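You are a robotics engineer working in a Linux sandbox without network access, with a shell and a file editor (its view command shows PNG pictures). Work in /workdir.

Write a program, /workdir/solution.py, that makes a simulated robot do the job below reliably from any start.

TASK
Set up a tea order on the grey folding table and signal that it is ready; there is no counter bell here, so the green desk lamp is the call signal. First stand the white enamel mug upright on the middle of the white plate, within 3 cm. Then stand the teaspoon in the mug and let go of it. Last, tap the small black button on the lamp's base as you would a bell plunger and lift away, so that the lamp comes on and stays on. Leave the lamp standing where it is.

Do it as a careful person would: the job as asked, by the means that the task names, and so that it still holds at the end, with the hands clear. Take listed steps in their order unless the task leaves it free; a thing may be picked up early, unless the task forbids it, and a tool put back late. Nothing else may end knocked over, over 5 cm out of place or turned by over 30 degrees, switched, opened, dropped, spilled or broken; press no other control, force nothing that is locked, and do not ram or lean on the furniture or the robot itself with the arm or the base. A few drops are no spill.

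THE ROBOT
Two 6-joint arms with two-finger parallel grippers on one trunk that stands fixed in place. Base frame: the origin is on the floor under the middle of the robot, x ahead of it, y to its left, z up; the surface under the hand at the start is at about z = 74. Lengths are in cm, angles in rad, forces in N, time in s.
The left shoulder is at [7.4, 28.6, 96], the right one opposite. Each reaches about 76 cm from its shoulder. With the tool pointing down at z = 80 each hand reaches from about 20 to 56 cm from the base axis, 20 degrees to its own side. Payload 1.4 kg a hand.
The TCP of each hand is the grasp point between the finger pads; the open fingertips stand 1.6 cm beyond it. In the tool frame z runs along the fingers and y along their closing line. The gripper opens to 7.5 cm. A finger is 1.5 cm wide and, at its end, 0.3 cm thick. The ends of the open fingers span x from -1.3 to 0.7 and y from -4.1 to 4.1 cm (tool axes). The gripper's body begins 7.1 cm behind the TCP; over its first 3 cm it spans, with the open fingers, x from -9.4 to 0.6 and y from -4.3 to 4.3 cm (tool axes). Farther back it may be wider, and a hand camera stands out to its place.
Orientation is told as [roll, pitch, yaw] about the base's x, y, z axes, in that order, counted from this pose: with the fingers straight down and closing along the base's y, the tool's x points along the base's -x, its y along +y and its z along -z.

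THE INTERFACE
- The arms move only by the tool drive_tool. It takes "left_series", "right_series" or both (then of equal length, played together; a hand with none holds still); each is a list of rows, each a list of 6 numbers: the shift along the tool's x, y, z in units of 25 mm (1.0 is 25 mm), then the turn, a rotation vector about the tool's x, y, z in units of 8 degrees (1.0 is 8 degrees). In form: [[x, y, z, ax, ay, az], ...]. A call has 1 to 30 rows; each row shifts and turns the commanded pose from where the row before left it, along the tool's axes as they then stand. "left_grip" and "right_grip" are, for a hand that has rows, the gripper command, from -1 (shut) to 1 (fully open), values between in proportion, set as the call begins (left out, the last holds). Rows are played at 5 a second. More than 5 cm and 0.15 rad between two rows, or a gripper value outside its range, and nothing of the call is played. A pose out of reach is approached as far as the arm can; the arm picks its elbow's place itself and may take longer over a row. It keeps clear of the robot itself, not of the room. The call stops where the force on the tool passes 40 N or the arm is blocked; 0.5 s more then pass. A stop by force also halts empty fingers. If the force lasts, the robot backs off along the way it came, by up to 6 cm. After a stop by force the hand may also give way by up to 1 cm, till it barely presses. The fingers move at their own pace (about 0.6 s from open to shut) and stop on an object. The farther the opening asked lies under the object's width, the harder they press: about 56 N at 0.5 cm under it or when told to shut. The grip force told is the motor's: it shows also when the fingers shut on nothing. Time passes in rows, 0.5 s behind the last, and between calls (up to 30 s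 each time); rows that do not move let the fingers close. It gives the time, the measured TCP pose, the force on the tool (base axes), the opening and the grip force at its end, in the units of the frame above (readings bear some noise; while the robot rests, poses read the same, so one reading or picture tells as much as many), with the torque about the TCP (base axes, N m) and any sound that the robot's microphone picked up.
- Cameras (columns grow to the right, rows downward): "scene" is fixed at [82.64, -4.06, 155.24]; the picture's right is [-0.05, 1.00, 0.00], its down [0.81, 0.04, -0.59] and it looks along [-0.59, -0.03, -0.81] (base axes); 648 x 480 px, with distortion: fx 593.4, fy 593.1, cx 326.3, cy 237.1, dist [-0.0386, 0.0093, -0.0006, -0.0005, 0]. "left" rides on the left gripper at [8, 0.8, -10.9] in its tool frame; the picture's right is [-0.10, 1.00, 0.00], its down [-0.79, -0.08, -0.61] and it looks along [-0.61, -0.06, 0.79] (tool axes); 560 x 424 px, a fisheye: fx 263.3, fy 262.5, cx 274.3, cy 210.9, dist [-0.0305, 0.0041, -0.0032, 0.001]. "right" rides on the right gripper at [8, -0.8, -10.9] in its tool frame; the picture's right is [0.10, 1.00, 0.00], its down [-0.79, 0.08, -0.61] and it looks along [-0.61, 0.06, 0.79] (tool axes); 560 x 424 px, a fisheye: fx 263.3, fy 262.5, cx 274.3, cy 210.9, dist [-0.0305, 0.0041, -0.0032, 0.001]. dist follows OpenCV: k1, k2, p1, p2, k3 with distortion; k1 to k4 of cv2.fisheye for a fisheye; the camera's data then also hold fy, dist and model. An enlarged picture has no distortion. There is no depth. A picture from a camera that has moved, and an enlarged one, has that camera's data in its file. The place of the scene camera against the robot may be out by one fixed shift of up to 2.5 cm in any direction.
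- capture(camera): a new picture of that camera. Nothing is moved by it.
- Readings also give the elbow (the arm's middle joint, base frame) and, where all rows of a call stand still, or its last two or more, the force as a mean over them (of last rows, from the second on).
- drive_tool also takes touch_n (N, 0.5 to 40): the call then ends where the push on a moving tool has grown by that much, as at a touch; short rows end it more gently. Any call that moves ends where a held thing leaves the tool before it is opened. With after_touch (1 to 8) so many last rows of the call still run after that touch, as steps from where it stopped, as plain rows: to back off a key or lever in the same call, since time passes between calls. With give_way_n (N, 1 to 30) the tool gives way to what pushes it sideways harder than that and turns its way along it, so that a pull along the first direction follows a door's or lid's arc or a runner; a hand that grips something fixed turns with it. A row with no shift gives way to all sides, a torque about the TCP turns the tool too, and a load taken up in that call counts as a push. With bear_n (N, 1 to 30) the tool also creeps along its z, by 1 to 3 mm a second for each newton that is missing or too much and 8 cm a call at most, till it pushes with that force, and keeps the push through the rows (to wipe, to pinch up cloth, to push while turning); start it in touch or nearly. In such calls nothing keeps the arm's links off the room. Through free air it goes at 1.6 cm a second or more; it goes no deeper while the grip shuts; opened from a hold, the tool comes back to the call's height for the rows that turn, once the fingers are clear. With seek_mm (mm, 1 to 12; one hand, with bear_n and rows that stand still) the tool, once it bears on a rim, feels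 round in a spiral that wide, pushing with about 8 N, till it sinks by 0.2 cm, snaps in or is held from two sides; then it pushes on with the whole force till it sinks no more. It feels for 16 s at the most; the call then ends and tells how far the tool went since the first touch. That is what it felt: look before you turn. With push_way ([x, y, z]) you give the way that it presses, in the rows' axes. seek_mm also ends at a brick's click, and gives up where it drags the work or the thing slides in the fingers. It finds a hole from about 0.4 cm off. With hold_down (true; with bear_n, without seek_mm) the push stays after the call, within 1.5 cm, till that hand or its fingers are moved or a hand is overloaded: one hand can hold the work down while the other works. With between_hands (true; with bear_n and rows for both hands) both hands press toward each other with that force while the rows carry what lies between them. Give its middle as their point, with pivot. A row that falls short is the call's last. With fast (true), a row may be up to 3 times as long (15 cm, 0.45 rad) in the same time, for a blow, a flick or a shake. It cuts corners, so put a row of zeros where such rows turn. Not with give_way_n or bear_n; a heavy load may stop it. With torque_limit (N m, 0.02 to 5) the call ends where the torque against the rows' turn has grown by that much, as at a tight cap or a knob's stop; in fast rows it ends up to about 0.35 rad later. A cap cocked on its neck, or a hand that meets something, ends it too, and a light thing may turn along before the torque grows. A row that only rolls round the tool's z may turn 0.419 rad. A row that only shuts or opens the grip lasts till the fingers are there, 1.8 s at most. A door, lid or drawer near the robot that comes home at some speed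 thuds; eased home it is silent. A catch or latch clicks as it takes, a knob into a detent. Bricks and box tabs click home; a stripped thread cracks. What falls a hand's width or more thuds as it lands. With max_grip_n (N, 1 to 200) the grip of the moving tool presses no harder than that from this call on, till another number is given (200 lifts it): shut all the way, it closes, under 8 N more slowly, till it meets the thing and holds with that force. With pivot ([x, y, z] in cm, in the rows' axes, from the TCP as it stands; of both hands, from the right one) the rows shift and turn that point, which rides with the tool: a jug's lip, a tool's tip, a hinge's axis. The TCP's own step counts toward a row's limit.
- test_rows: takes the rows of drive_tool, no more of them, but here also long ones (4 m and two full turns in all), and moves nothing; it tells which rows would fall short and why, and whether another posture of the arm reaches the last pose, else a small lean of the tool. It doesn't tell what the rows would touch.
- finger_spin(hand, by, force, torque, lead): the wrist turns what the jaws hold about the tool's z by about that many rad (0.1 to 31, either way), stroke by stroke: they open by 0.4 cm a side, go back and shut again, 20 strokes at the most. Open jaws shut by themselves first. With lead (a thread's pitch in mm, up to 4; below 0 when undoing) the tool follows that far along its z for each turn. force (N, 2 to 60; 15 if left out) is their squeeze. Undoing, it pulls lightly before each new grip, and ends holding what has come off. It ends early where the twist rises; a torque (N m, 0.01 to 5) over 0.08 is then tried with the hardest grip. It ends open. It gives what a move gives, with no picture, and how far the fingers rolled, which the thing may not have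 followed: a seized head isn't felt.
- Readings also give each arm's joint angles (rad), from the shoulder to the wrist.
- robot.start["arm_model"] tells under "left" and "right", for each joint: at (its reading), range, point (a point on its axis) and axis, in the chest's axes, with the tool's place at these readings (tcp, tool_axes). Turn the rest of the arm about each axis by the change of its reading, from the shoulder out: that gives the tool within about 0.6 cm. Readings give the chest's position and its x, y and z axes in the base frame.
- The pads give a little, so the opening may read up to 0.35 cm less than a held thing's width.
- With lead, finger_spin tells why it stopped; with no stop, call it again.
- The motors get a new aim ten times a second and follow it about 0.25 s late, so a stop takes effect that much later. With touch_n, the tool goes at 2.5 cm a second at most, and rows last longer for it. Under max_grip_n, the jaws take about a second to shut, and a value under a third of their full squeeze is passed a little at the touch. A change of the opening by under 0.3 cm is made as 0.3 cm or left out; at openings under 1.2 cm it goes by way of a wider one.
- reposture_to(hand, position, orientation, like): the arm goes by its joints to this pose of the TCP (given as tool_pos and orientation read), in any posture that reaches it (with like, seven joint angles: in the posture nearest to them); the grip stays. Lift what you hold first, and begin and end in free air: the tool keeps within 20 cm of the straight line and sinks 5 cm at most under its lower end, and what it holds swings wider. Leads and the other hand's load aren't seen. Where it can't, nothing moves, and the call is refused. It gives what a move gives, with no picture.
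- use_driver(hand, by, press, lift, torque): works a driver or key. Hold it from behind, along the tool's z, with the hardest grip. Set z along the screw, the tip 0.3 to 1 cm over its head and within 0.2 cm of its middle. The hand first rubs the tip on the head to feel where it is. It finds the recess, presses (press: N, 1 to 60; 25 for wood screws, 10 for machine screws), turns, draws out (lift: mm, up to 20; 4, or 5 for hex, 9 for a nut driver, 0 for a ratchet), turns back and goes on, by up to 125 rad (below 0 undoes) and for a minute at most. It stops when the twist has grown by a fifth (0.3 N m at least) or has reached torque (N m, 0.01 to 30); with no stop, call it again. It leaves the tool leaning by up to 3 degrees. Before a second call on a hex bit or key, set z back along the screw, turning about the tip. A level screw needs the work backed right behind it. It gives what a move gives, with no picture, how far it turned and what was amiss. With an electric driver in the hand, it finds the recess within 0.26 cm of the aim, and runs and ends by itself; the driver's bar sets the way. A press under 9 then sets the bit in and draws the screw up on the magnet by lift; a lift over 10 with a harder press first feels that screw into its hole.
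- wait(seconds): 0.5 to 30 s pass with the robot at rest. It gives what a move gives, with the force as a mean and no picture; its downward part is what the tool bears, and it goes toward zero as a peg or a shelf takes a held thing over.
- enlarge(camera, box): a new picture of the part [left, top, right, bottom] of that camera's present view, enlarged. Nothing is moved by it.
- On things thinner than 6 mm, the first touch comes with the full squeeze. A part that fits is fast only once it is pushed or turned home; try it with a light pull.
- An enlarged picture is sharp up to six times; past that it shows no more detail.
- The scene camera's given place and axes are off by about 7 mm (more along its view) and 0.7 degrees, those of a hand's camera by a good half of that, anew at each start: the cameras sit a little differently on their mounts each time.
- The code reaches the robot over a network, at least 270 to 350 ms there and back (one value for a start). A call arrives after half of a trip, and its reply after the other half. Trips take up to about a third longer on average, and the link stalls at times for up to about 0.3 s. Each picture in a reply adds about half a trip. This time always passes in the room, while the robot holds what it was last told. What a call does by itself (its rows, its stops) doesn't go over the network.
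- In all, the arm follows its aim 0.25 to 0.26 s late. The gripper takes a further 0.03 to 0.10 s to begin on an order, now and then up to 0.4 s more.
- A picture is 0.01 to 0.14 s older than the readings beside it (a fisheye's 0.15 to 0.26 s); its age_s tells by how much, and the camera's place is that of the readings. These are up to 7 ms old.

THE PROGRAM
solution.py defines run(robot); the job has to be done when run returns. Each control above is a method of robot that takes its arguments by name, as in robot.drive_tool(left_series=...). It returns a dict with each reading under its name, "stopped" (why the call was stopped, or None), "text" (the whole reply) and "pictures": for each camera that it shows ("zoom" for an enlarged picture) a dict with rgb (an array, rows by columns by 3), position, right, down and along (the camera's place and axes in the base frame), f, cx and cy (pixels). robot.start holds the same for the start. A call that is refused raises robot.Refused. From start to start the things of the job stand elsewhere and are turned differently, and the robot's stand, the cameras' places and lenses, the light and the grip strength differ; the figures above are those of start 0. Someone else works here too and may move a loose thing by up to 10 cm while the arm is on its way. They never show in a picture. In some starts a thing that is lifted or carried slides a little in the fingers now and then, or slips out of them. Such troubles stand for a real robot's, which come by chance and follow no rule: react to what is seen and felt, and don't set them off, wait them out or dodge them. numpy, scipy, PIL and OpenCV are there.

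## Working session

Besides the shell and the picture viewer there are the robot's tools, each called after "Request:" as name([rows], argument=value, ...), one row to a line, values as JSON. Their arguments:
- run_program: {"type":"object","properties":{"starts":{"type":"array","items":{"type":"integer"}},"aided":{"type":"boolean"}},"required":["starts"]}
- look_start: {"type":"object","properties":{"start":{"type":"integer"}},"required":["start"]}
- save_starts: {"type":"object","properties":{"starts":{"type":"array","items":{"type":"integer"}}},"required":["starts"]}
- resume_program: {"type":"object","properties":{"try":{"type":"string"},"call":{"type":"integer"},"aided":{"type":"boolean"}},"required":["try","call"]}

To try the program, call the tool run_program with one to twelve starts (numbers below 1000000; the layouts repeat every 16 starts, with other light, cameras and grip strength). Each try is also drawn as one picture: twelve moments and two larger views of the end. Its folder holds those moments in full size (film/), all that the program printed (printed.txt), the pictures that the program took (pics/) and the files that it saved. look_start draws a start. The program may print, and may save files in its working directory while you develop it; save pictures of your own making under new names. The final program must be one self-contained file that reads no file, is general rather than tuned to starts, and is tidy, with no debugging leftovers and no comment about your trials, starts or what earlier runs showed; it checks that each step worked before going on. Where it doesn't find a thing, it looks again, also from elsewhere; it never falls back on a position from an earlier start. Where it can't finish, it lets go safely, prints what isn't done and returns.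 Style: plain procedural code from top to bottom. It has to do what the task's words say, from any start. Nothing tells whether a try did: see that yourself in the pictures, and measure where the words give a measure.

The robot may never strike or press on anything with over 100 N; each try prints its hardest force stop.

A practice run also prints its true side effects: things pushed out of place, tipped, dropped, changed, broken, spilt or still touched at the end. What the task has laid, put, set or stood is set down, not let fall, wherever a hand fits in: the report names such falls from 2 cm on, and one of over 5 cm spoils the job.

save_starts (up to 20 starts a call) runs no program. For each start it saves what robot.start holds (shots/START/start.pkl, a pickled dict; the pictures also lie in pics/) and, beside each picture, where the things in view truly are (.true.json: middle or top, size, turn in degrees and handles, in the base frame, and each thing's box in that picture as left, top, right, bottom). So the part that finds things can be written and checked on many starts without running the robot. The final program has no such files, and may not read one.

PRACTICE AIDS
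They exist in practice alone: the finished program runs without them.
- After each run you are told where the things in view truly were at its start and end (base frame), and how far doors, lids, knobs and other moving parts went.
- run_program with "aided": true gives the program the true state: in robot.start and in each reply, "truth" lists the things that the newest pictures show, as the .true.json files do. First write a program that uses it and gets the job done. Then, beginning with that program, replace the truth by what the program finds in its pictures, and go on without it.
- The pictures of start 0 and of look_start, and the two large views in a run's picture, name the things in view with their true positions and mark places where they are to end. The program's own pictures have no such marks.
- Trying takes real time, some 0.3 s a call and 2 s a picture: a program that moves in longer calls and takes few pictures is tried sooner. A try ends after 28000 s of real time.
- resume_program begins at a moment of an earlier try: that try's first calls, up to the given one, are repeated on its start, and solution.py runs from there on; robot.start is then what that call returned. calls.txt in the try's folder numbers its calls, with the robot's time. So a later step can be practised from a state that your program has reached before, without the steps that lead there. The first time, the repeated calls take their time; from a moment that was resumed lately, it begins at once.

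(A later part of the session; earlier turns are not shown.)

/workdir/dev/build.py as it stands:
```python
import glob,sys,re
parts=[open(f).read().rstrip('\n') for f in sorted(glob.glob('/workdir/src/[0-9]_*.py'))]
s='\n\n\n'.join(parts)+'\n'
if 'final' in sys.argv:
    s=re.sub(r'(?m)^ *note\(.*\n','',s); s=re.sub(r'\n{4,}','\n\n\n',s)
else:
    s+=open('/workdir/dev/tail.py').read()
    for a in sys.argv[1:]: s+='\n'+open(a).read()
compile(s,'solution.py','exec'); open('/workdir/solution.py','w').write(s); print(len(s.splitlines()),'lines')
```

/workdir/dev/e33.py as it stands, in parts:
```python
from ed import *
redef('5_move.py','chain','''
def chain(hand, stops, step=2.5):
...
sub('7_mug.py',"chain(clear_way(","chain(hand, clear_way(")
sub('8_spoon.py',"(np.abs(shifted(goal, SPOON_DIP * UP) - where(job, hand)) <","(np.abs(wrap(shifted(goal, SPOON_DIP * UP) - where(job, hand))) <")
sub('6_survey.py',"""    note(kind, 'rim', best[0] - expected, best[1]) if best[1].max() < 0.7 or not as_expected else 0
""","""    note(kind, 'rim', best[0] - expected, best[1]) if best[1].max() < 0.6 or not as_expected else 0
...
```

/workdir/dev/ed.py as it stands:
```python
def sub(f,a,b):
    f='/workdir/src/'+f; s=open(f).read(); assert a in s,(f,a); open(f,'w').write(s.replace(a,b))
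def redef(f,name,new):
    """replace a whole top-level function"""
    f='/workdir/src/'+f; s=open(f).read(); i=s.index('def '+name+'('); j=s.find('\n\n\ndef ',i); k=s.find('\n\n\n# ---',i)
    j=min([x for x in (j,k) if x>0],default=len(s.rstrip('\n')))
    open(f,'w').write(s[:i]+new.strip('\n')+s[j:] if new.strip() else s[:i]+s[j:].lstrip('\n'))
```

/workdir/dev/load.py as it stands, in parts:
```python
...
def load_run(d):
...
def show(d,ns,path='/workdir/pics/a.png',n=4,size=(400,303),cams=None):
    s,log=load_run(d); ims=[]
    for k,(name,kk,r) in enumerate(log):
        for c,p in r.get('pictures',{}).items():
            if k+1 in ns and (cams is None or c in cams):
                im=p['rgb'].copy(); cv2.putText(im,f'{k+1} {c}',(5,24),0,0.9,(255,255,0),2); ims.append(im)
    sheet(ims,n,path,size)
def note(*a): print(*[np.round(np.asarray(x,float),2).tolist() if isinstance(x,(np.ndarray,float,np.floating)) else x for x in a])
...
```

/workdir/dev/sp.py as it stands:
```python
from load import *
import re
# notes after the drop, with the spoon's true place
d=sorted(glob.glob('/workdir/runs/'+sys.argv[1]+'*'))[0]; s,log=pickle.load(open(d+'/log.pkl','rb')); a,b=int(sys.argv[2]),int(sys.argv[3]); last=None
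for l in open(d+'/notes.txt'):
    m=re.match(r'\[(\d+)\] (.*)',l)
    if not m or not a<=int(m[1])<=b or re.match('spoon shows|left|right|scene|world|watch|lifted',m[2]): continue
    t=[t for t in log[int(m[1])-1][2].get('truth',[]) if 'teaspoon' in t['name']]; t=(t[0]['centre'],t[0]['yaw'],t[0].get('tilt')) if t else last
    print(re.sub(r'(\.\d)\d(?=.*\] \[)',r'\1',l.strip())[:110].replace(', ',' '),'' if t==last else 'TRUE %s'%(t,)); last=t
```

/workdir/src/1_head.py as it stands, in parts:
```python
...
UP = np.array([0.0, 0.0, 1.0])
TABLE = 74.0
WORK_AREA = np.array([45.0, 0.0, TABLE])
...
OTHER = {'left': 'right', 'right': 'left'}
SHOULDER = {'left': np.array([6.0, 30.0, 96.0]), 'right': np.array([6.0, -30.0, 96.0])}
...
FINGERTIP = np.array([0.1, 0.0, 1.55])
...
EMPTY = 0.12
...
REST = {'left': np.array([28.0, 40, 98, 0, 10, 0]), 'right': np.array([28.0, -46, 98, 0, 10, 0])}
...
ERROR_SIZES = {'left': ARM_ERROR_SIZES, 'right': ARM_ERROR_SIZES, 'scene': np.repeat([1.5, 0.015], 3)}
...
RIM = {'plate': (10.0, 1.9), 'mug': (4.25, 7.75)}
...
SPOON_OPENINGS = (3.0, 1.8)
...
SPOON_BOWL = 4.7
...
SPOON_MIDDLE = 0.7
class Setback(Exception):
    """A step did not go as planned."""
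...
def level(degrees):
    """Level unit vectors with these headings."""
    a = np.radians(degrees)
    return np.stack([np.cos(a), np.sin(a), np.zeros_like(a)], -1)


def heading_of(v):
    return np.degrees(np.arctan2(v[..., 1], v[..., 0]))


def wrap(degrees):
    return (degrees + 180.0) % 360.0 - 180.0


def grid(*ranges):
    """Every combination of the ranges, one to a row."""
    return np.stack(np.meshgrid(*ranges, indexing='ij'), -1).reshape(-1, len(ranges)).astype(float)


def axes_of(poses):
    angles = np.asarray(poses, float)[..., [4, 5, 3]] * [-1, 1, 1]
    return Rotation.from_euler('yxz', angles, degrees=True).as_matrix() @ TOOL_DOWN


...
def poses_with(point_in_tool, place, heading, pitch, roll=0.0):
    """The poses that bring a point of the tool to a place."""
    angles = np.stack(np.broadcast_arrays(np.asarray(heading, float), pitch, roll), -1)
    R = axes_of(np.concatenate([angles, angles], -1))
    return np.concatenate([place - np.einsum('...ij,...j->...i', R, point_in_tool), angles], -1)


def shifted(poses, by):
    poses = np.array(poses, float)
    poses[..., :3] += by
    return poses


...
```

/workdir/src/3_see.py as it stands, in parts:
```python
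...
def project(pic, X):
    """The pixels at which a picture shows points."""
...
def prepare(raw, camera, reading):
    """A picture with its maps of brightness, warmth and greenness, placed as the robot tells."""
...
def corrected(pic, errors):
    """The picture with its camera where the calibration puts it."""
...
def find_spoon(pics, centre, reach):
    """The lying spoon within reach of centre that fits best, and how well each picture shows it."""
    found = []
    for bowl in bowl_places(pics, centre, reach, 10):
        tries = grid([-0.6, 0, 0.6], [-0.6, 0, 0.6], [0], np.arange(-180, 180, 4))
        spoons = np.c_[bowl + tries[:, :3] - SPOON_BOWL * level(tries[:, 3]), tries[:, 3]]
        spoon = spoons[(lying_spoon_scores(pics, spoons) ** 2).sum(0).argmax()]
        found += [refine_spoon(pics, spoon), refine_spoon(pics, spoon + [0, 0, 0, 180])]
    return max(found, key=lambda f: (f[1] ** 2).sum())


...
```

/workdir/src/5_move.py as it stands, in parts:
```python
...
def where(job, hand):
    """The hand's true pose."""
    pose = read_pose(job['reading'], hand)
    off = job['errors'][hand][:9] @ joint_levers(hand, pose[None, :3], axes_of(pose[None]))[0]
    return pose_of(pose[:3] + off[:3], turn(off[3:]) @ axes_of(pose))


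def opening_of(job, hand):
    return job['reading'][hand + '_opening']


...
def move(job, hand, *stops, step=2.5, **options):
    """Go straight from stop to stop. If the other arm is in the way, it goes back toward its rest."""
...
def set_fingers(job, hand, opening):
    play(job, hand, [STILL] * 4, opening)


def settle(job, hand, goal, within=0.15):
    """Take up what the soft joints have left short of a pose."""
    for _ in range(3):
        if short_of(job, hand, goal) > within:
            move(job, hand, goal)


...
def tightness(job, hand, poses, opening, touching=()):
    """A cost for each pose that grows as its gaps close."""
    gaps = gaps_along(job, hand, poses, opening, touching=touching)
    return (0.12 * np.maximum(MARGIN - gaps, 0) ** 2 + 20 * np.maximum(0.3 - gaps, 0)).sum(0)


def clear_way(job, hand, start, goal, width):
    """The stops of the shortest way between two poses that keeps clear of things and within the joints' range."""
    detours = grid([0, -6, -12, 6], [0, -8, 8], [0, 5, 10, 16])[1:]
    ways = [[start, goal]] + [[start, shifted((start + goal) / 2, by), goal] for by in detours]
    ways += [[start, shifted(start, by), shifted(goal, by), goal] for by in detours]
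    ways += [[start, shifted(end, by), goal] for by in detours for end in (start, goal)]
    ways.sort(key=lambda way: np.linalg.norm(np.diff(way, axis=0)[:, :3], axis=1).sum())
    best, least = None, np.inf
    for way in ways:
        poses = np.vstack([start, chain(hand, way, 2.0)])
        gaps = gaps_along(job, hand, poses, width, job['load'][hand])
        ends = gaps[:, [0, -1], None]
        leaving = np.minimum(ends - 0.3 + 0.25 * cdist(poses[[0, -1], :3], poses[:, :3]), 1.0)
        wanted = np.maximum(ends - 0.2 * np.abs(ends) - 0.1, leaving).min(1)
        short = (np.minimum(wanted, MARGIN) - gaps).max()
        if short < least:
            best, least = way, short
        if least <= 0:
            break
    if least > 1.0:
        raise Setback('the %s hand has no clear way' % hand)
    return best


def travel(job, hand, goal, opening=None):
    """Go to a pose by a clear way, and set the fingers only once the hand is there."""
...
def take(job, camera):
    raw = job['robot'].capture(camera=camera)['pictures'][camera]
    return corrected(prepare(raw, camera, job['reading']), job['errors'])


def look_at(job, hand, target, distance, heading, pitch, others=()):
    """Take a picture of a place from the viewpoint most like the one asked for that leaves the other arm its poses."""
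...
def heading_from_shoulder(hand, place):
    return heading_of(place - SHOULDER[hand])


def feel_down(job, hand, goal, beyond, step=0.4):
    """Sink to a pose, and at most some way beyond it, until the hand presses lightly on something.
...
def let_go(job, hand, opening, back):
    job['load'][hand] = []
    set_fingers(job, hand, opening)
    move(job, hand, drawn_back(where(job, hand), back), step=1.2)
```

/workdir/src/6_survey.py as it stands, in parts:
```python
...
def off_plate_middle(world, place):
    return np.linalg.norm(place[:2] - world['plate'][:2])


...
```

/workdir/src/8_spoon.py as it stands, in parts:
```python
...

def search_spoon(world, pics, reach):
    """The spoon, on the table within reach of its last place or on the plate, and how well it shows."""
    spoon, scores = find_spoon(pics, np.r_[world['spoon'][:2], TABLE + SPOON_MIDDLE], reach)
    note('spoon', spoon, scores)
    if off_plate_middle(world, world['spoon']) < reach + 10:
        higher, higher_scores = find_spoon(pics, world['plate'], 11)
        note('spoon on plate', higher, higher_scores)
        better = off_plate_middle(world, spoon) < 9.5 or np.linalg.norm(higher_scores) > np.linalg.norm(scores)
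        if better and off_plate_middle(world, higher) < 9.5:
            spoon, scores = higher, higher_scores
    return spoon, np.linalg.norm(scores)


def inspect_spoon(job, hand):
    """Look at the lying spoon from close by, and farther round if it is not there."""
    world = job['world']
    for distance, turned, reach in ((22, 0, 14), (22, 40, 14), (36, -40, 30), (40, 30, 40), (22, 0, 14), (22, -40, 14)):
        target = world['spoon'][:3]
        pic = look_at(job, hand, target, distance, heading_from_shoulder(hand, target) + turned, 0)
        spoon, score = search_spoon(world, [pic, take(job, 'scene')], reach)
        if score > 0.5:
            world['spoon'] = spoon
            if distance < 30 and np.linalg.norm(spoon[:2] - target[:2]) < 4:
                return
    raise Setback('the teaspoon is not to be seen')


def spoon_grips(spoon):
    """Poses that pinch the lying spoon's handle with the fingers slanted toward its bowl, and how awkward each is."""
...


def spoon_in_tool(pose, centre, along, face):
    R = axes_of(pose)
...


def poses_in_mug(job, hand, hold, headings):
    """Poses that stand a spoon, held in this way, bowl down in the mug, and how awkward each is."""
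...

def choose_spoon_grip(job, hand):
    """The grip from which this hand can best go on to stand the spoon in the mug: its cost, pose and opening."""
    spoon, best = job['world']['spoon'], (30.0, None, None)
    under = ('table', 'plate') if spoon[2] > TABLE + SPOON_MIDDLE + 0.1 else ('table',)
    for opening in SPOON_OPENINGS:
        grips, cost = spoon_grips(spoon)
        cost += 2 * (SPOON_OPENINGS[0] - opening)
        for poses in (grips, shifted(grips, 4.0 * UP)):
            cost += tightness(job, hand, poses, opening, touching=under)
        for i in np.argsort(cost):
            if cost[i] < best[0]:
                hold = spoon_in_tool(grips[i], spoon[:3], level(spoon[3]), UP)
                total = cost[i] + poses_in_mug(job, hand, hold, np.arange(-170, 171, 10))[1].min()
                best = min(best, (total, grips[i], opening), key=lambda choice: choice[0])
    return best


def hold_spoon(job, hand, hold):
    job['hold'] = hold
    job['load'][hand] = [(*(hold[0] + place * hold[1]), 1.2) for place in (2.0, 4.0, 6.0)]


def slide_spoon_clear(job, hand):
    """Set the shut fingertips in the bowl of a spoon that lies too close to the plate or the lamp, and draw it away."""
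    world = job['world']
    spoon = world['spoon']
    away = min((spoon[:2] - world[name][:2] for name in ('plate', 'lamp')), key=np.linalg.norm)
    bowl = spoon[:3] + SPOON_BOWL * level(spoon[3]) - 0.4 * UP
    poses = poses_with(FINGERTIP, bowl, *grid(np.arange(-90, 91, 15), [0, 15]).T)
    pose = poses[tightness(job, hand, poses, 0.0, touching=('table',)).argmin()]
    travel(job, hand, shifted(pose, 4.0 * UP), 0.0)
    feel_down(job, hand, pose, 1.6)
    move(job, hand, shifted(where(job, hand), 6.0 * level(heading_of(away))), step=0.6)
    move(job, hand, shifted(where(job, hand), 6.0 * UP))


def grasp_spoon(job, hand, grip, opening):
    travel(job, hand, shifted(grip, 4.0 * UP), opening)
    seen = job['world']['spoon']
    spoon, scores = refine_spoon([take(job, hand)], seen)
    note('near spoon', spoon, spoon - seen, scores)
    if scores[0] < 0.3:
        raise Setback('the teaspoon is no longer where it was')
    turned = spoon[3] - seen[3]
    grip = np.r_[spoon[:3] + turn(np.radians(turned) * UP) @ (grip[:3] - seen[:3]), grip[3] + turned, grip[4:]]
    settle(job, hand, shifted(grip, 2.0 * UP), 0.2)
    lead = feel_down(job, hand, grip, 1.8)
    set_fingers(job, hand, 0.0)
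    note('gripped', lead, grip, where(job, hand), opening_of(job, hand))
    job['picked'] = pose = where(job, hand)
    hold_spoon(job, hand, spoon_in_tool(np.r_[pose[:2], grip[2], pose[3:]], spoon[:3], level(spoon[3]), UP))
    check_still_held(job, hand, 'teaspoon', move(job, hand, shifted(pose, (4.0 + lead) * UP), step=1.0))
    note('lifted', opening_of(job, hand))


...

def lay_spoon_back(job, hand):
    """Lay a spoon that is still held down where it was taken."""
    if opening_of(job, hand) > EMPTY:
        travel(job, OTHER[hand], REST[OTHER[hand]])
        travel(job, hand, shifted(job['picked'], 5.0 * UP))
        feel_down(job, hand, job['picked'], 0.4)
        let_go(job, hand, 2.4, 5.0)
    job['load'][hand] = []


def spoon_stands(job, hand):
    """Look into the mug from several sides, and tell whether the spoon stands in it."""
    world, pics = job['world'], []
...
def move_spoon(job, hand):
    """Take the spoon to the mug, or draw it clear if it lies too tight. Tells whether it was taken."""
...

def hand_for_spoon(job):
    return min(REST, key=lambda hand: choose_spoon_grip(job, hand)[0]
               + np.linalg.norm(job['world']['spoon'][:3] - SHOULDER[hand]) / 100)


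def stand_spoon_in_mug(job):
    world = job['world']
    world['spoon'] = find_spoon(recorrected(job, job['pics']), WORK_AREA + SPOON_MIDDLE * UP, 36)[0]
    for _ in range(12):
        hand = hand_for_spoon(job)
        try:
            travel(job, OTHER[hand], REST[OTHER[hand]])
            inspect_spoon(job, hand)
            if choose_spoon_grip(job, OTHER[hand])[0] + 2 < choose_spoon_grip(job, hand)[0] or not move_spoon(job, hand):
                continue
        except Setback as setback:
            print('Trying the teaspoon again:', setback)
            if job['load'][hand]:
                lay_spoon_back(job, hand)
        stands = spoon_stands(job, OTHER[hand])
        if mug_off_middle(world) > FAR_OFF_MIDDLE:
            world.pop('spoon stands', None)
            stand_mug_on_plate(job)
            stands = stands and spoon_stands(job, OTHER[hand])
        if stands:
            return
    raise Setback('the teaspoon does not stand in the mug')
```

```bash
cd /workdir && for s in 69 71 74; do k=$(grep DROP runs/022_start$s/notes.txt | sed 's/\[\([0-9]*\)\].*/\1/'); python3 dev/sp.py 022_start$s $k 200 | grep -E 'DROP|grip|TRUE|near' | cut -c1-140; done; cat > dev/t38.py <<'E'
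from load import *
show('022_start66',[106,107,112,115,126,128],size=(480,364),n=3)
E
python3 dev/t38.py
```

```text
[98] DROP at r 11.0 TRUE ([30.0, 25.2, 76.7], 58.0, 20)
[114] spoon [43.4 19.2 74.7 -118.6] [0.01 0.45] TRUE ([36.0, -6.2, 74.7], 61.0, 5)
[126] spoon grip 9.17 [34.49 -5.61 75.54 -117.32 10.0 0.0] 1.8 
[129] near spoon [34.5 -3.0 74.7 57.4] [0.0 2.5 0.0 -5.2] [0.12] TRUE ([35.6, 0.0, 74.7], 67.0, 13)
[145] spoon grip 0.37 [32.59 -2.71 75.45 69.34 25.0 0.0] 3.0 
[148] near spoon [34.0 0.3 74.7 69.3] [0.1 -0.4 0.0 0.0] [0.37] 
[158] gripped 1.3 [32.7 -3.1 75.4 69.3 25.0 0.0] [32.75 -2.94 75.5 69.2 25.91 0.68] 0.67 TRUE ([35.7, 0.1, 74.7], 66.0, 11)
[167] spoon hold [0.5 0.09 0.5] 0.37 0.33 [0.18 0.28] 0.63 TRUE ([44.7, -15.8, 92.3], 110.0, 72)
[171] mug rim [-0.4 -0.1 0.2 -0.0 0.0] [0.42 0.0 0.56] TRUE ([44.9, -16.0, 92.2], 112.0, 67)
[175] down [43.6 -16.4 85.7 120.0 -38.9 0.0] [43.62 -16.52 85.46 119.94 -38.91 0.53] TRUE ([44.5, -16.2, 81.9], 112.0, 66)
[182] plate rim [-0.1 0.0 0.0 -0.0 -0.0] [0.46 0.6] TRUE ([44.7, -16.0, 80.3], 118.0, 51)
[99] DROP at r 11.0 TRUE ([39.2, 20.4, 77.6], -158.0, 1)
[115] spoon [39.5 5.1 74.7 160.0] [0.57 0.57] TRUE ([39.8, 3.7, 74.7], 159.0, 5)
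[118] spoon grip 1.79 [42.96 3.79 75.54 -20.0 -5.0 0.0] 3.0 
[121] near spoon [39.9 4.9 74.7 160.8] [0.1 -0.0 0.0 0.8] [0.86] 
[131] gripped 1.0 [43.1 3.7 75.5 -19.1 -5.0 0.0] [43.15 3.6 75.62 -19.22 -5.2 -0.2] 0.7 TRUE ([39.7, 3.4, 74.7], 158.0, 3)
[132] STOP stopped in row 7 (left hand): the held thing left the tool; the commanded p TRUE ([39.5, 3.4, 74.7], 159.0, 13)
[145] spoon grip 2.22 [42.26 3.9 75.55 -16.91 -0.0 0.0] 3.0 
[148] near spoon [39.6 4.7 74.7 162.2] [0.5 -0.1 0.0 -0.8] [0.85] 
[158] gripped 1.3 [42.7 3.7 75.5 -17.7 -0.0 0.0] [42.79 3.75 75.44 -17.6 0.09 0.22] 0.68 TRUE ([39.6, 3.5, 74.7], 158.0, 13)
[166] spoon hold [1.0 0.0 0.0] 0.45 0.7 [0.06 0.18] 0.68 TRUE ([35.5, -6.3, 93.0], -150.0, 73)
[168] down [36.3 -4.5 86.1 40.0 70.0 0.0] [36.49 -4.4 86.16 40.35 69.86 -0.05] TRUE ([35.9, -5.8, 82.8], -150.0, 72)
[119] DROP at r 11.0 TRUE ([36.2, 17.7, 76.7], -94.0, 21)
[135] spoon [28.4 1.8 74.7 205.0] [0.52 0.08] TRUE ([28.9, 1.0, 74.8], -154.0, 176)
[138] spoon grip 0.23 [32.14 2.87 75.36 23.16 -25.0 0.0] 3.0 
[141] near spoon [28.7 1.2 74.7 -155.1] [0.2 -0.0 0.0 1.6] [0.78] 
[149] gripped 1.0 [32.3 2.9 75.3 24.8 -25.0 0.0] [32.24 2.93 75.78 24.9 -25.38 -0.04] 0.81 TRUE ([28.9, 1.0, 74.8], -155.0, 176)
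[157] mug rim [-0.3 -0.2 -0.1 -0.0 0.0] [0.39 0.6 0.35] TRUE ([34.6, -11.3, 92.1], -170.0, 107)
[160] down [34.4 -11.3 86.1 10.0 44.6 0.0] [34.46 -11.35 86.25 10.07 44.88 -0.56] TRUE ([34.5, -11.6, 81.8], -168.0, 107)
```

View /workdir/pics/a.png

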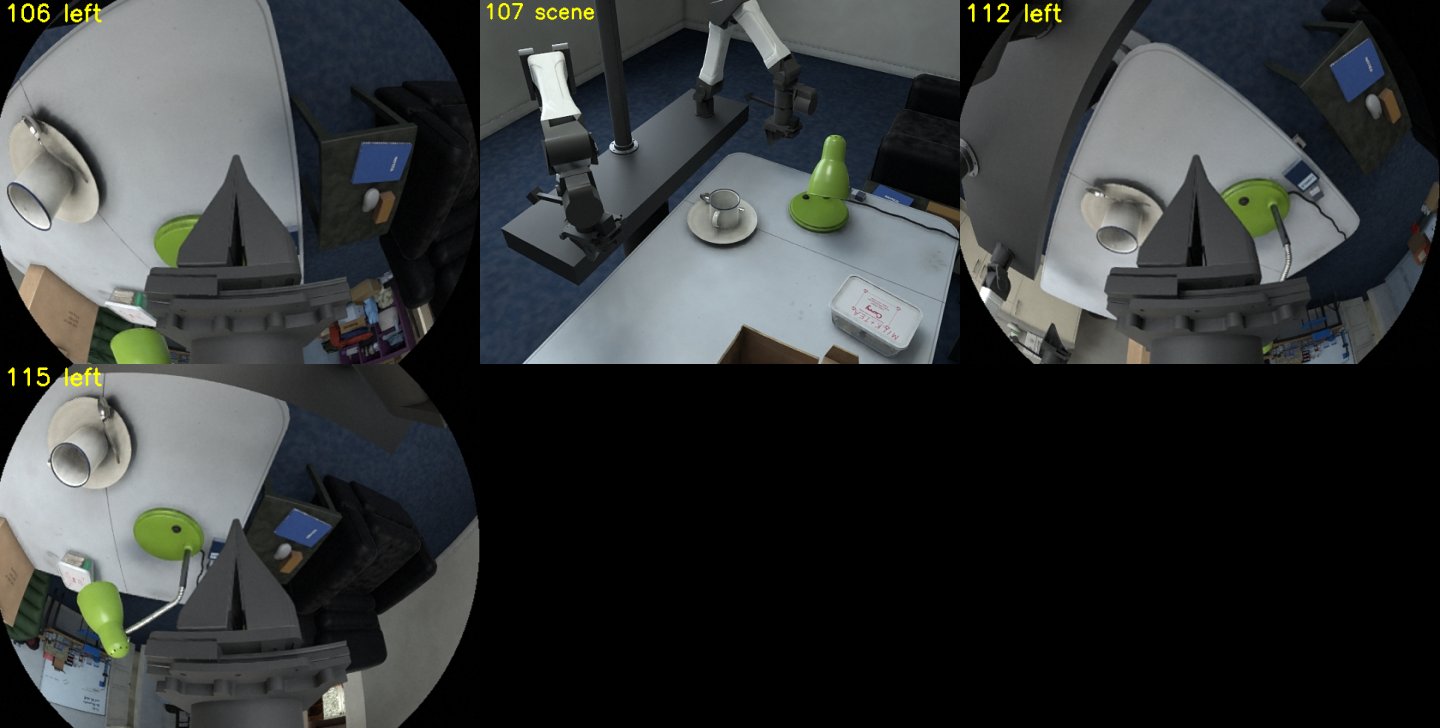

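```bash
cd /workdir && python3 - <<'E'
import sys; sys.path.insert(0,'dev')
from ed import *
redef('8_spoon.py','search_spoon','''
def look_for_spoon(job, hand, target, distance, reach):
    """Look at a place from two sides. Gives the likeliest spoon, on the table or the plate, and how well each view shows it."""
    world, heading = job['world'], heading_from_shoulder(hand, target)
    pics = [look_at(job, hand, target, distance, heading + turned, 0) for turned in (25, -20)]
    spoon, scores = find_spoon(pics, np.r_[target[:2], TABLE + SPOON_MIDDLE], reach)
    note('spoon', spoon, scores)
    if off_plate_middle(world, target) < reach + 10:
        higher, higher_scores = find_spoon(pics, world['plate'], 11)
        note('spoon on plate', higher, higher_scores)
        better = off_plate_middle(world, spoon) < 9.5 or higher_scores.sum() > scores.sum()
        if better and off_plate_middle(world, higher) < 9.5:
            return higher, higher_scores
    return spoon, scores
''')
redef('8_spoon.py','inspect_spoon','''
def inspect_spoon(job, hand):
    """Look at the lying spoon from close by; if it is not there, search round the plate and then farther off."""
    world = job['world']
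    last, plate = world['spoon'][:3], world['plate']
    for target, distance, reach in ((last, 22, 14), (plate, 26, 18), (last, 36, 26), ((last + plate) / 2, 42, 36)):
        spoon, scores = look_for_spoon(job, hand, target, distance, reach)
        if scores.max() > 0.25 and (distance > 22 or np.linalg.norm(spoon[:2] - target[:2]) > 6):
            spoon, scores = look_for_spoon(job, hand, spoon[:3], 22, 9)
        if scores.min() > 0.2 and scores.sum() > 0.62:
            world['spoon'] = spoon
            return
    raise Setback('the teaspoon is not to be seen')
''')
sub('3_see.py',"return max(found, key=lambda f: (f[1] ** 2).sum())","return max(found, key=lambda f: f[1].sum())")
redef('8_spoon.py','choose_spoon_grip','''
def choose_spoon_grip(job, hand):
    """The grip from which this hand can best go on to stand the spoon in the mug: its cost, pose and opening."""
    job = with_other_at_rest(job, hand)
    spoon, best = job['world']['spoon'], (30.0, None, None)
    on_plate = spoon[2] > TABLE + SPOON_MIDDLE + 0.1
    for opening in SPOON_OPENINGS:
        grips, cost = spoon_grips(spoon)
        cost += 2 * (SPOON_OPENINGS[0] - opening)
        from_rim = off_plate_middle(job['world'], grips[:, :3] + axes_of(grips) @ FINGERTIP) - RIM['plate'][0]
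        cost += 30 * on_plate * (np.abs(from_rim) < opening / 2 + 1.0)
        for poses in (grips, shifted(grips, 4.0 * UP)):
            cost += tightness(job, hand, poses, opening, touching=('table', 'plate') if on_plate else ('table',))
        for i in np.argsort(cost):
            if cost[i] < best[0]:
                hold = spoon_in_tool(grips[i], spoon[:3], level(spoon[3]), UP)
                total = cost[i] + poses_in_mug(job, hand, hold, np.arange(-170, 171, 10))[1].min()
                best = min(best, (total, grips[i], opening), key=lambda choice: choice[0])
    return best
''')
sub('6_survey.py',"return np.linalg.norm(place[:2] - world['plate'][:2])","return np.linalg.norm(place[..., :2] - world['plate'][:2], axis=-1)")
sub('5_move.py',"def clear_way(job",'''def with_other_at_rest(job, hand):
    """The job as it will stand once the other hand has gone to its rest."""
    other = OTHER[hand]
    return dict(job, reading={**job['reading'], other + '_tool_pos': REST[other][:3], other + '_orientation': [0, 0, 0]})


def clear_way(job''')
redef('8_spoon.py','slide_spoon_clear','''
def slide_spoon_clear(job, hand):
    """Set the shut fingertips in the bowl of a spoon that lies too tight for a grip, and draw it toward free table."""
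    world = job['world']
    bowl = world['spoon'][:3] + SPOON_BOWL * level(world['spoon'][3]) - 0.4 * UP
    ways = 6.0 * level(np.arange(0, 360, 20))
    to_plate, to_lamp, to_home = cdist([world['plate'][:2], world['lamp'][:2], job['spoon home'][:2]], (bowl + ways)[:, :2])
    way = ways[(np.minimum(np.minimum(to_plate, to_lamp), 17) - 0.5 * to_home).argmax()]
    poses = poses_with(FINGERTIP, bowl, *grid(np.arange(-90, 91, 15), [0, 15]).T)
    pose = poses[tightness(job, hand, poses, 0.0, touching=('table',)).argmin()]
    note('slide', pose, way)
    travel(job, hand, shifted(pose, 4.0 * UP), 0.0)
    settle(job, hand, shifted(pose, 2.0 * UP), 0.3)
    feel_down(job, hand, pose, 1.8)
    move(job, hand, shifted(where(job, hand), way), step=0.6)
    move(job, hand, shifted(where(job, hand), 6.0 * UP))
''')
sub('8_spoon.py',"""    job['picked'] = pose = where(job, hand)
""","""    if opening_of(job, hand) > 1.2:
        let_go(job, hand, opening, 6.0)
        raise Setback('the fingers shut on something thicker than the teaspoon')
    job['picked'] = pose = where(job, hand)
""")
redef('8_spoon.py','lay_spoon_back','''
def lay_spoon_back(job, hand):
    """Lay a spoon that is still held down where it was taken; one that has slipped out lies somewhere on the way."""
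    if opening_of(job, hand) > EMPTY:
        travel(job, OTHER[hand], REST[OTHER[hand]])
        travel(job, hand, shifted(job['picked'], 5.0 * UP))
        feel_down(job, hand, job['picked'], 0.4)
        let_go(job, hand, 2.4, 5.0)
    else:
        job['load'][hand] = []
        job['world']['spoon'][:2] = (job['world']['spoon'][:2] + where(job, hand)[:2]) / 2
''')
sub('8_spoon.py',"""WORK_AREA + SPOON_MIDDLE * UP, 36)[0]
""","""WORK_AREA + SPOON_MIDDLE * UP, 36)[0]
    job['spoon home'] = world['spoon'].copy()
""")
sub('8_spoon.py',"if choose_spoon_grip(job, OTHER[hand])[0] + 2 < choose_spoon_grip(job, hand)[0] or not move_spoon(job, hand):","if hand_for_spoon(job, hand) != hand or not move_spoon(job, hand):")
redef('8_spoon.py','hand_for_spoon','''
def hand_for_spoon(job, favoured=None):
    place = job['world']['spoon'][:3]
    costs = {hand: choose_spoon_grip(job, hand)[0] + np.linalg.norm(place - SHOULDER[hand]) / 100 for hand in REST}
    return min(REST, key=lambda hand: costs[hand] - 1.5 * (hand == favoured))
''')
E
cat > dev/t39.py <<'E'
from load import *
import re,ast
from multiprocessing import Pool
def one(d):
    s,log=load_run(d); N=open(d+'/notes.txt').read().split('\n')
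    err={m[1]:np.array(ast.literal_eval(m[2]))*ERROR_SIZES[m[1]] for l in N for m in [re.match(r'\[\d+\] (left|right|scene) (\[.*\])',l)] if m}
    pics=[corrected(prepare(p,c,s),err) for c,p in s['pictures'].items()]; last=s; n=0
    for name,k,r in log:
        if name=='drive_tool': last=r
        if name=='capture':
            n+=1
            if k['camera']=='scene' and len(pics)>9 and n>8: break
            pics.append(corrected(prepare(r['pictures'][k['camera']],k['camera'],last),err))
    t=[t for t in s['truth'] if 'teaspoon' in t['name']]
    sp,sc=find_spoon(pics,WORK_AREA+SPOON_MIDDLE*UP,36)
    return d[5:],len(pics),round(float(np.linalg.norm(sp[:2]-t[0]['centre'][:2])),1) if t else -1,round(float(wrap(sp[3]-t[0]['yaw']))) if t else 0,round(float(sc.sum()),1)
with Pool(4) as p: R=p.map(one,sorted(glob.glob('runs/01[7-9]*')+glob.glob('runs/02*')))
print(len(R),[r for r in R if r[2]>2.5 or abs(r[3])>10], min(r[4] for r in R))
E
time python3 dev/t39.py
```

```text
45 [] 3.0
real	0m58.033s
user	1m52.052s
sys	0m2.427s
```

```bash
cd /workdir && cat > dev/p_drop.py <<'E'
# practice only: the first carries let the spoon fall at random places on or beside the plate; the lamp is skipped
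_put = put_spoon_in
def put_spoon_in(job, hand):
    job['dropped'] = job.get('dropped', 0) + 1
    if job['dropped'] > 2: return _put(job, hand)
    w = job['world']; rng = np.random.default_rng(int(abs(job['errors']['left'][0] * 1e6)) + job['dropped'])
    pose = where(job, hand); r = [0, 7.0, 10.3][job['dropped']]
    a, t, p = grid(heading_of(job['spoon home'][:3] - w['plate']) + rng.uniform(-30, 30) + np.array([-20, 0, 20]), [-110, -90, -70, 70, 90, 110], [0]).T
    goals = poses_with(job['hold'][0], w['plate'] + r * level(a) + 2.5 * UP, wrap(a + t), pose[4])
    goal = goals[(tightness(job, hand, goals, 2.0) + rng.uniform(0, 2, len(a))).argmin()]
    note('DROP at r', r)
    travel(job, hand, shifted(goal, 3 * UP)); move(job, hand, goal)
    set_fingers(job, hand, 2.0); set_fingers(job, hand, 0.0); move(job, hand, shifted(goal, 6 * UP))
    raise Setback('dropped')
_aim = aim_spoon
def aim_spoon(job, hand):
    goal = _aim(job, hand); pic = take(job, OTHER[hand]); pose = where(job, hand)
    u, v = np.clip(project(pic, pose[:3] + axes_of(pose) @ FINGERTIP), 46, 370).astype(int).tolist()
    job['robot'].enlarge(camera=OTHER[hand], box=[u - 44, v - 33, u + 44, v + 33])
    return goal
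def switch_lamp_on(job): pass
E
python3 dev/build.py dev/p_drop.py
```

```text
1630 lines
```

Request:
run_program(starts=[64,66,67,70], aided=true)

```text
start 64: the program ran to its end; ended at 413 s after 222 calls; force stops 0; side effects: none; picture: runs/023_start64/film.png
truly, at the start (base frame, cm): enamel mug middle [54.6, -20.8, 78.0], turned -90.0 degrees; side plate middle [34.6, -20.0, 75.0], turned -73.0 degrees; teaspoon middle [23.9, 15.1, 74.7], turned -93.0 degrees; lamp button middle [54.2, 12.3, 76.6], slid to -0.0 (shut 0.0, open 0.3); lamp gooseneck middle [60.7, 8.2, 96.7], turned to -0.0 degrees (shut -70.0, open 70.0); lamp neck middle [59.5, 13.7, 91.3], turned to 0.2 degrees (shut -35.0, open 30.0); lamp shade middle [62.7, 1.4, 97.9], turned to 0.0 degrees (shut -50.0, open 40.0); desk lamp middle [59.2, 10.3, 80.8], turned -90.0 degrees
truly, at the end (base frame, cm): enamel mug middle [35.3, -20.7, 78.6], turned -92.0 degrees; side plate middle [34.7, -20.1, 75.0], turned -73.0 degrees; teaspoon middle [37.6, -21.6, 81.3], turned 144.0 degrees; lamp button middle [54.2, 12.3, 76.6], slid to -0.0 (shut 0.0, open 0.3); lamp neck middle [59.5, 13.7, 91.3], turned to 0.2 degrees (shut -35.0, open 30.0); packet of labels middle [60.8, 23.6, 74.6], turned -90.0 degrees
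truly, parts that move: lamp button slides from 0 (shut) to 3 (open) mm: -0 at the start, -0 to -0 on the way, -0 at the end; lamp gooseneck turns from -70 (shut) to 70 (open) degrees: -0 at the start, -0 to -0 on the way, -0 at the end; lamp neck turns from -35 (shut) to 30 (open) degrees: 0.2 at the start, 0.2 to 0.2 on the way, 0.2 at the end; lamp shade turns from -50 (shut) to 40 (open) degrees: 0 at the start, 0 to 0 on the way, 0 at the end; locking tongue turns from 0 (shut) to 60 (open) degrees: -6 at the start, -6 to -6 on the way, -6 at the end; locking tab turns from 0 (shut) to 90 (open) degrees: -0 at the start, -0 to -0 on the way, -0 at the end
Trying the mug again: the mug is no longer where it was
Done: mug on the plate
Trying the teaspoon again: dropped
Trying the teaspoon again: dropped
Trying the teaspoon again: the left hand did not arrive: stopped in row 8 (left hand): the held thing left the tool; the commanded pose is now the measured one
Trying the teaspoon again: the right hand did not arrive: stopped in row 13 (right hand): the held thing left the tool; the commanded pose is now the measured one
Done: teaspoon in the mug
Done: lamp on

start 66: the program ran to its end; ended at 830 s after 443 calls; force stops 0; side effects: plate was pushed out of place; picture: runs/023_start66/film.png
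truly, at the start (base frame, cm): enamel mug middle [50.8, -11.9, 78.0], turned -90.0 degrees; side plate middle [31.9, -2.9, 75.0], turned -170.0 degrees; teaspoon middle [30.8, 26.8, 74.7], turned 140.0 degrees; lamp button middle [49.2, 17.3, 76.6], slid to -0.0 (shut 0.0, open 0.3); lamp gooseneck middle [55.7, 13.2, 96.7], turned to -0.0 degrees (shut -70.0, open 70.0); lamp neck middle [54.5, 18.7, 91.3], turned to 0.2 degrees (shut -35.0, open 30.0); lamp shade middle [57.7, 6.4, 97.9], turned to 0.0 degrees (shut -50.0, open 40.0); desk lamp middle [54.2, 15.3, 80.8], turned -90.0 degrees; packet of labels middle [55.8, 28.6, 74.6], turned -90.0 degrees; pencil eraser middle [62.5, 28.1, 74.8], turned -98.0 degrees
truly, at the end (base frame, cm): enamel mug middle [36.3, -8.7, 78.6], turned -55.0 degrees; side plate middle [34.6, -9.1, 75.0], turned -160.0 degrees; teaspoon middle [36.6, -7.1, 80.2], turned -162.0 degrees; lamp button middle [49.4, 17.2, 76.6], slid to -0.0 (shut 0.0, open 0.3); lamp neck middle [54.6, 18.8, 91.3], turned to 0.2 degrees (shut -35.0, open 30.0); packet of labels middle [55.8, 28.6, 74.6], turned -90.0 degrees; lamp gooseneck middle [56.0, 13.3, 96.7], turned to 1.8 degrees (shut -70.0, open 70.0); desk lamp middle [54.4, 15.4, 80.8], turned -88.0 degrees; pencil eraser middle [62.5, 28.1, 74.8], turned -98.0 degrees; lamp shade middle [58.4, 6.7, 97.6], turned to 3.1 degrees (shut -50.0, open 40.0)
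truly, parts that move: lamp button slides from 0 (shut) to 3 (open) mm: -0 at the start, -0 to -0 on the way, -0 at the end; lamp gooseneck turns from -70 (shut) to 70 (open) degrees: -0 at the start, -0 to 1.8 on the way, 1.8 at the end; lamp neck turns from -35 (shut) to 30 (open) degrees: 0.2 at the start, 0.2 to 0.2 on the way, 0.2 at the end; lamp shade turns from -50 (shut) to 40 (open) degrees: 0 at the start, 0 to 3.1 on the way, 3.1 at the end; locking tongue turns from 0 (shut) to 60 (open) degrees: -6 at the start, -6 to -6 on the way, -6 at the end; locking tab turns from 0 (shut) to 90 (open) degrees: -0 at the start, -0 to -0 on the way, -0 at the end
Done: mug on the plate
Trying the teaspoon again: dropped
Trying the teaspoon again: the teaspoon is not to be seen
Trying the teaspoon again: dropped
Trying the teaspoon again: the teaspoon did not come along: the fingers are empty
Trying the teaspoon again: the teaspoon did not come along: stopped in row 7 (left hand): the held thing left the tool; the commanded pose is now the measured one
Trying the teaspoon again: the teaspoon is not to be seen
Done: teaspoon in the mug
Done: lamp on

start 67: the program ran to its end; ended at 639 s after 353 calls; force stops 0; side effects: none; picture: runs/023_start67/film.png
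truly, at the start (base frame, cm): enamel mug middle [64.5, -9.0, 78.0], turned -90.0 degrees; side plate middle [44.8, -12.8, 75.0], turned -88.0 degrees; teaspoon middle [36.1, 5.5, 74.7], turned 46.0 degrees; lamp button middle [54.2, 17.3, 76.6], slid to -0.0 (shut 0.0, open 0.3); lamp gooseneck middle [60.7, 13.2, 96.7], turned to -0.0 degrees (shut -70.0, open 70.0); lamp neck middle [59.5, 18.7, 91.3], turned to 0.2 degrees (shut -35.0, open 30.0); lamp shade middle [62.7, 6.4, 97.9], turned to 0.0 degrees (shut -50.0, open 40.0); desk lamp middle [59.2, 15.3, 80.8], turned -90.0 degrees
truly, at the end (base frame, cm): enamel mug middle [45.3, -13.9, 78.6], turned -84.0 degrees; side plate middle [44.8, -12.8, 75.0], turned -88.0 degrees; teaspoon middle [45.1, -14.5, 80.5], turned 98.0 degrees; lamp button middle [54.2, 17.3, 76.6], slid to -0.0 (shut 0.0, open 0.3); lamp neck middle [59.5, 18.7, 91.3], turned to 0.2 degrees (shut -35.0, open 30.0); packet of labels middle [60.8, 28.6, 74.6], turned -90.0 degrees; lamp gooseneck middle [60.7, 13.2, 96.7], turned to -0.0 degrees (shut -70.0, open 70.0)
truly, parts that move: lamp button slides from 0 (shut) to 3 (open) mm: -0 at the start, -0 to -0 on the way, -0 at the end; lamp gooseneck turns from -70 (shut) to 70 (open) degrees: -0 at the start, -0 to -0 on the way, -0 at the end; lamp neck turns from -35 (shut) to 30 (open) degrees: 0.2 at the start, 0.2 to 0.2 on the way, 0.2 at the end; lamp shade turns from -50 (shut) to 40 (open) degrees: 0 at the start, 0 to 0 on the way, 0 at the end; locking tongue turns from 0 (shut) to 60 (open) degrees: -6 at the start, -6 to -6 on the way, -6 at the end
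Trying the mug again: the mug is no longer where it was
Done: mug on the plate
Trying the teaspoon again: dropped
Trying the teaspoon again: the teaspoon is not to be seen
Trying the teaspoon again: the teaspoon is not to be seen
Trying the teaspoon again: the teaspoon is not to be seen
Trying the teaspoon again: dropped
Done: teaspoon in the mug
Done: lamp on

start 70: the program ran to its end; ended at 561 s after 307 calls; force stops 0; side effects: none; picture: runs/023_start70/film.png
truly, at the start (base frame, cm): enamel mug middle [61.3, -6.4, 78.0], turned -90.0 degrees; side plate middle [35.9, -16.4, 75.0], turned 106.0 degrees; teaspoon middle [30.2, 21.9, 74.7], turned -119.0 degrees; lamp button middle [54.2, 12.3, 76.6], slid to -0.0 (shut 0.0, open 0.3); lamp gooseneck middle [60.7, 8.2, 96.7], turned to -0.0 degrees (shut -70.0, open 70.0); lamp neck middle [59.5, 13.7, 91.3], turned to 0.2 degrees (shut -35.0, open 30.0); lamp shade middle [62.7, 1.4, 97.9], turned to 0.0 degrees (shut -50.0, open 40.0); desk lamp middle [59.2, 10.3, 80.8], turned -90.0 degrees
truly, at the end (base frame, cm): enamel mug middle [36.1, -15.8, 78.6], turned -87.0 degrees; side plate middle [36.0, -16.3, 75.0], turned 107.0 degrees; teaspoon middle [37.6, -15.7, 80.5], turned 125.0 degrees; lamp button middle [54.2, 12.3, 76.6], slid to -0.0 (shut 0.0, open 0.3); lamp neck middle [59.5, 13.7, 91.3], turned to 0.2 degrees (shut -35.0, open 30.0); packet of labels middle [60.8, 23.6, 74.6], turned -90.0 degrees
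truly, parts that move: lamp button slides from 0 (shut) to 3 (open) mm: -0 at the start, -0 to -0 on the way, -0 at the end; lamp gooseneck turns from -70 (shut) to 70 (open) degrees: -0 at the start, -0 to -0 on the way, -0 at the end; lamp neck turns from -35 (shut) to 30 (open) degrees: 0.2 at the start, 0.2 to 0.2 on the way, 0.2 at the end; lamp shade turns from -50 (shut) to 40 (open) degrees: 0 at the start, 0 to 0 on the way, 0 at the end; locking tongue turns from 0 (shut) to 60 (open) degrees: -6 at the start, -6 to -6 on the way, -6 at the end; locking tab turns from 0 (shut) to 90 (open) degrees: -0 at the start, -0 to -0 on the way, -0 at the end
Trying the mug again: the mug is no longer where it was
Done: mug on the plate
Trying the teaspoon again: dropped
Trying the teaspoon again: dropped
Trying the teaspoon again: the left hand did not arrive: stopped in row 9 (left hand): the held thing left the tool; the commanded pose is now the measured one
Trying the teaspoon again: the right hand did not arrive: stopped in row 5 (right hand): the held thing left the tool; the commanded pose is now the measured one
Done: teaspoon in the mug
Done: lamp on
```

```bash
cd /workdir && ls && ls runs | tail -20 && wc -l src/*.py && cat dev/build.py && cat dev/p_drop.py
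```

```text
dev
pics
runs
shots
solution.py
src
start0
020_start58
020_start59
020_start60
020_start61
020_start62
021_start51
021_start52
021_start61
022_start64
022_start66
022_start67
022_start69
022_start71
022_start74
022_start75
022_start79
023_start64
023_start66
023_start67
023_start70
  160 src/1_head.py
   82 src/2_arm.py
  325 src/3_see.py
   57 src/4_calib.py
  213 src/5_move.py
  131 src/6_survey.py
  224 src/7_mug.py
  248 src/8_spoon.py
   85 src/9_lamp.py
   25 src/9_zrun.py
 1550 total
import glob,sys,re
parts=[open(f).read().rstrip('\n') for f in sorted(glob.glob('/workdir/src/[0-9]_*.py'))]
s='\n\n\n'.join(parts)+'\n'
if 'final' in sys.argv:
    s=re.sub(r'(?m)^ *note\(.*\n','',s); s=re.sub(r'\n{4,}','\n\n\n',s)
else:
    s+=open('/workdir/dev/tail.py').read()
    for a in sys.argv[1:]: s+='\n'+open(a).read()
compile(s,'solution.py','exec'); open('/workdir/solution.py','w').write(s); print(len(s.splitlines()),'lines')
# practice only: the first carries let the spoon fall at random places on or beside the plate; the lamp is skipped
_put = put_spoon_in
def put_spoon_in(job, hand):
    job['dropped'] = job.get('dropped', 0) + 1
    if job['dropped'] > 2: return _put(job, hand)
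    w = job['world']; rng = np.random.default_rng(int(abs(job['errors']['left'][0] * 1e6)) + job['dropped'])
    pose = where(job, hand); r = [0, 7.0, 10.3][job['dropped']]
    a, t, p = grid(heading_of(job['spoon home'][:3] - w['plate']) + rng.uniform(-30, 30) + np.array([-20, 0, 20]), [-110, -90, -70, 70, 90, 110], [0]).T
    goals = poses_with(job['hold'][0], w['plate'] + r * level(a) + 2.5 * UP, wrap(a + t), pose[4])
    goal = goals[(tightness(job, hand, goals, 2.0) + rng.uniform(0, 2, len(a))).argmin()]
    note('DROP at r', r)
    travel(job, hand, shifted(goal, 3 * UP)); move(job, hand, goal)
    set_fingers(job, hand, 2.0); set_fingers(job, hand, 0.0); move(job, hand, shifted(goal, 6 * UP))
    raise Setback('dropped')
_aim = aim_spoon
def aim_spoon(job, hand):
    goal = _aim(job, hand); pic = take(job, OTHER[hand]); pose = where(job, hand)
    u, v = np.clip(project(pic, pose[:3] + axes_of(pose) @ FINGERTIP), 46, 370).astype(int).tolist()
    job['robot'].enlarge(camera=OTHER[hand], box=[u - 44, v - 33, u + 44, v + 33])
    return goal
def switch_lamp_on(job): pass
```

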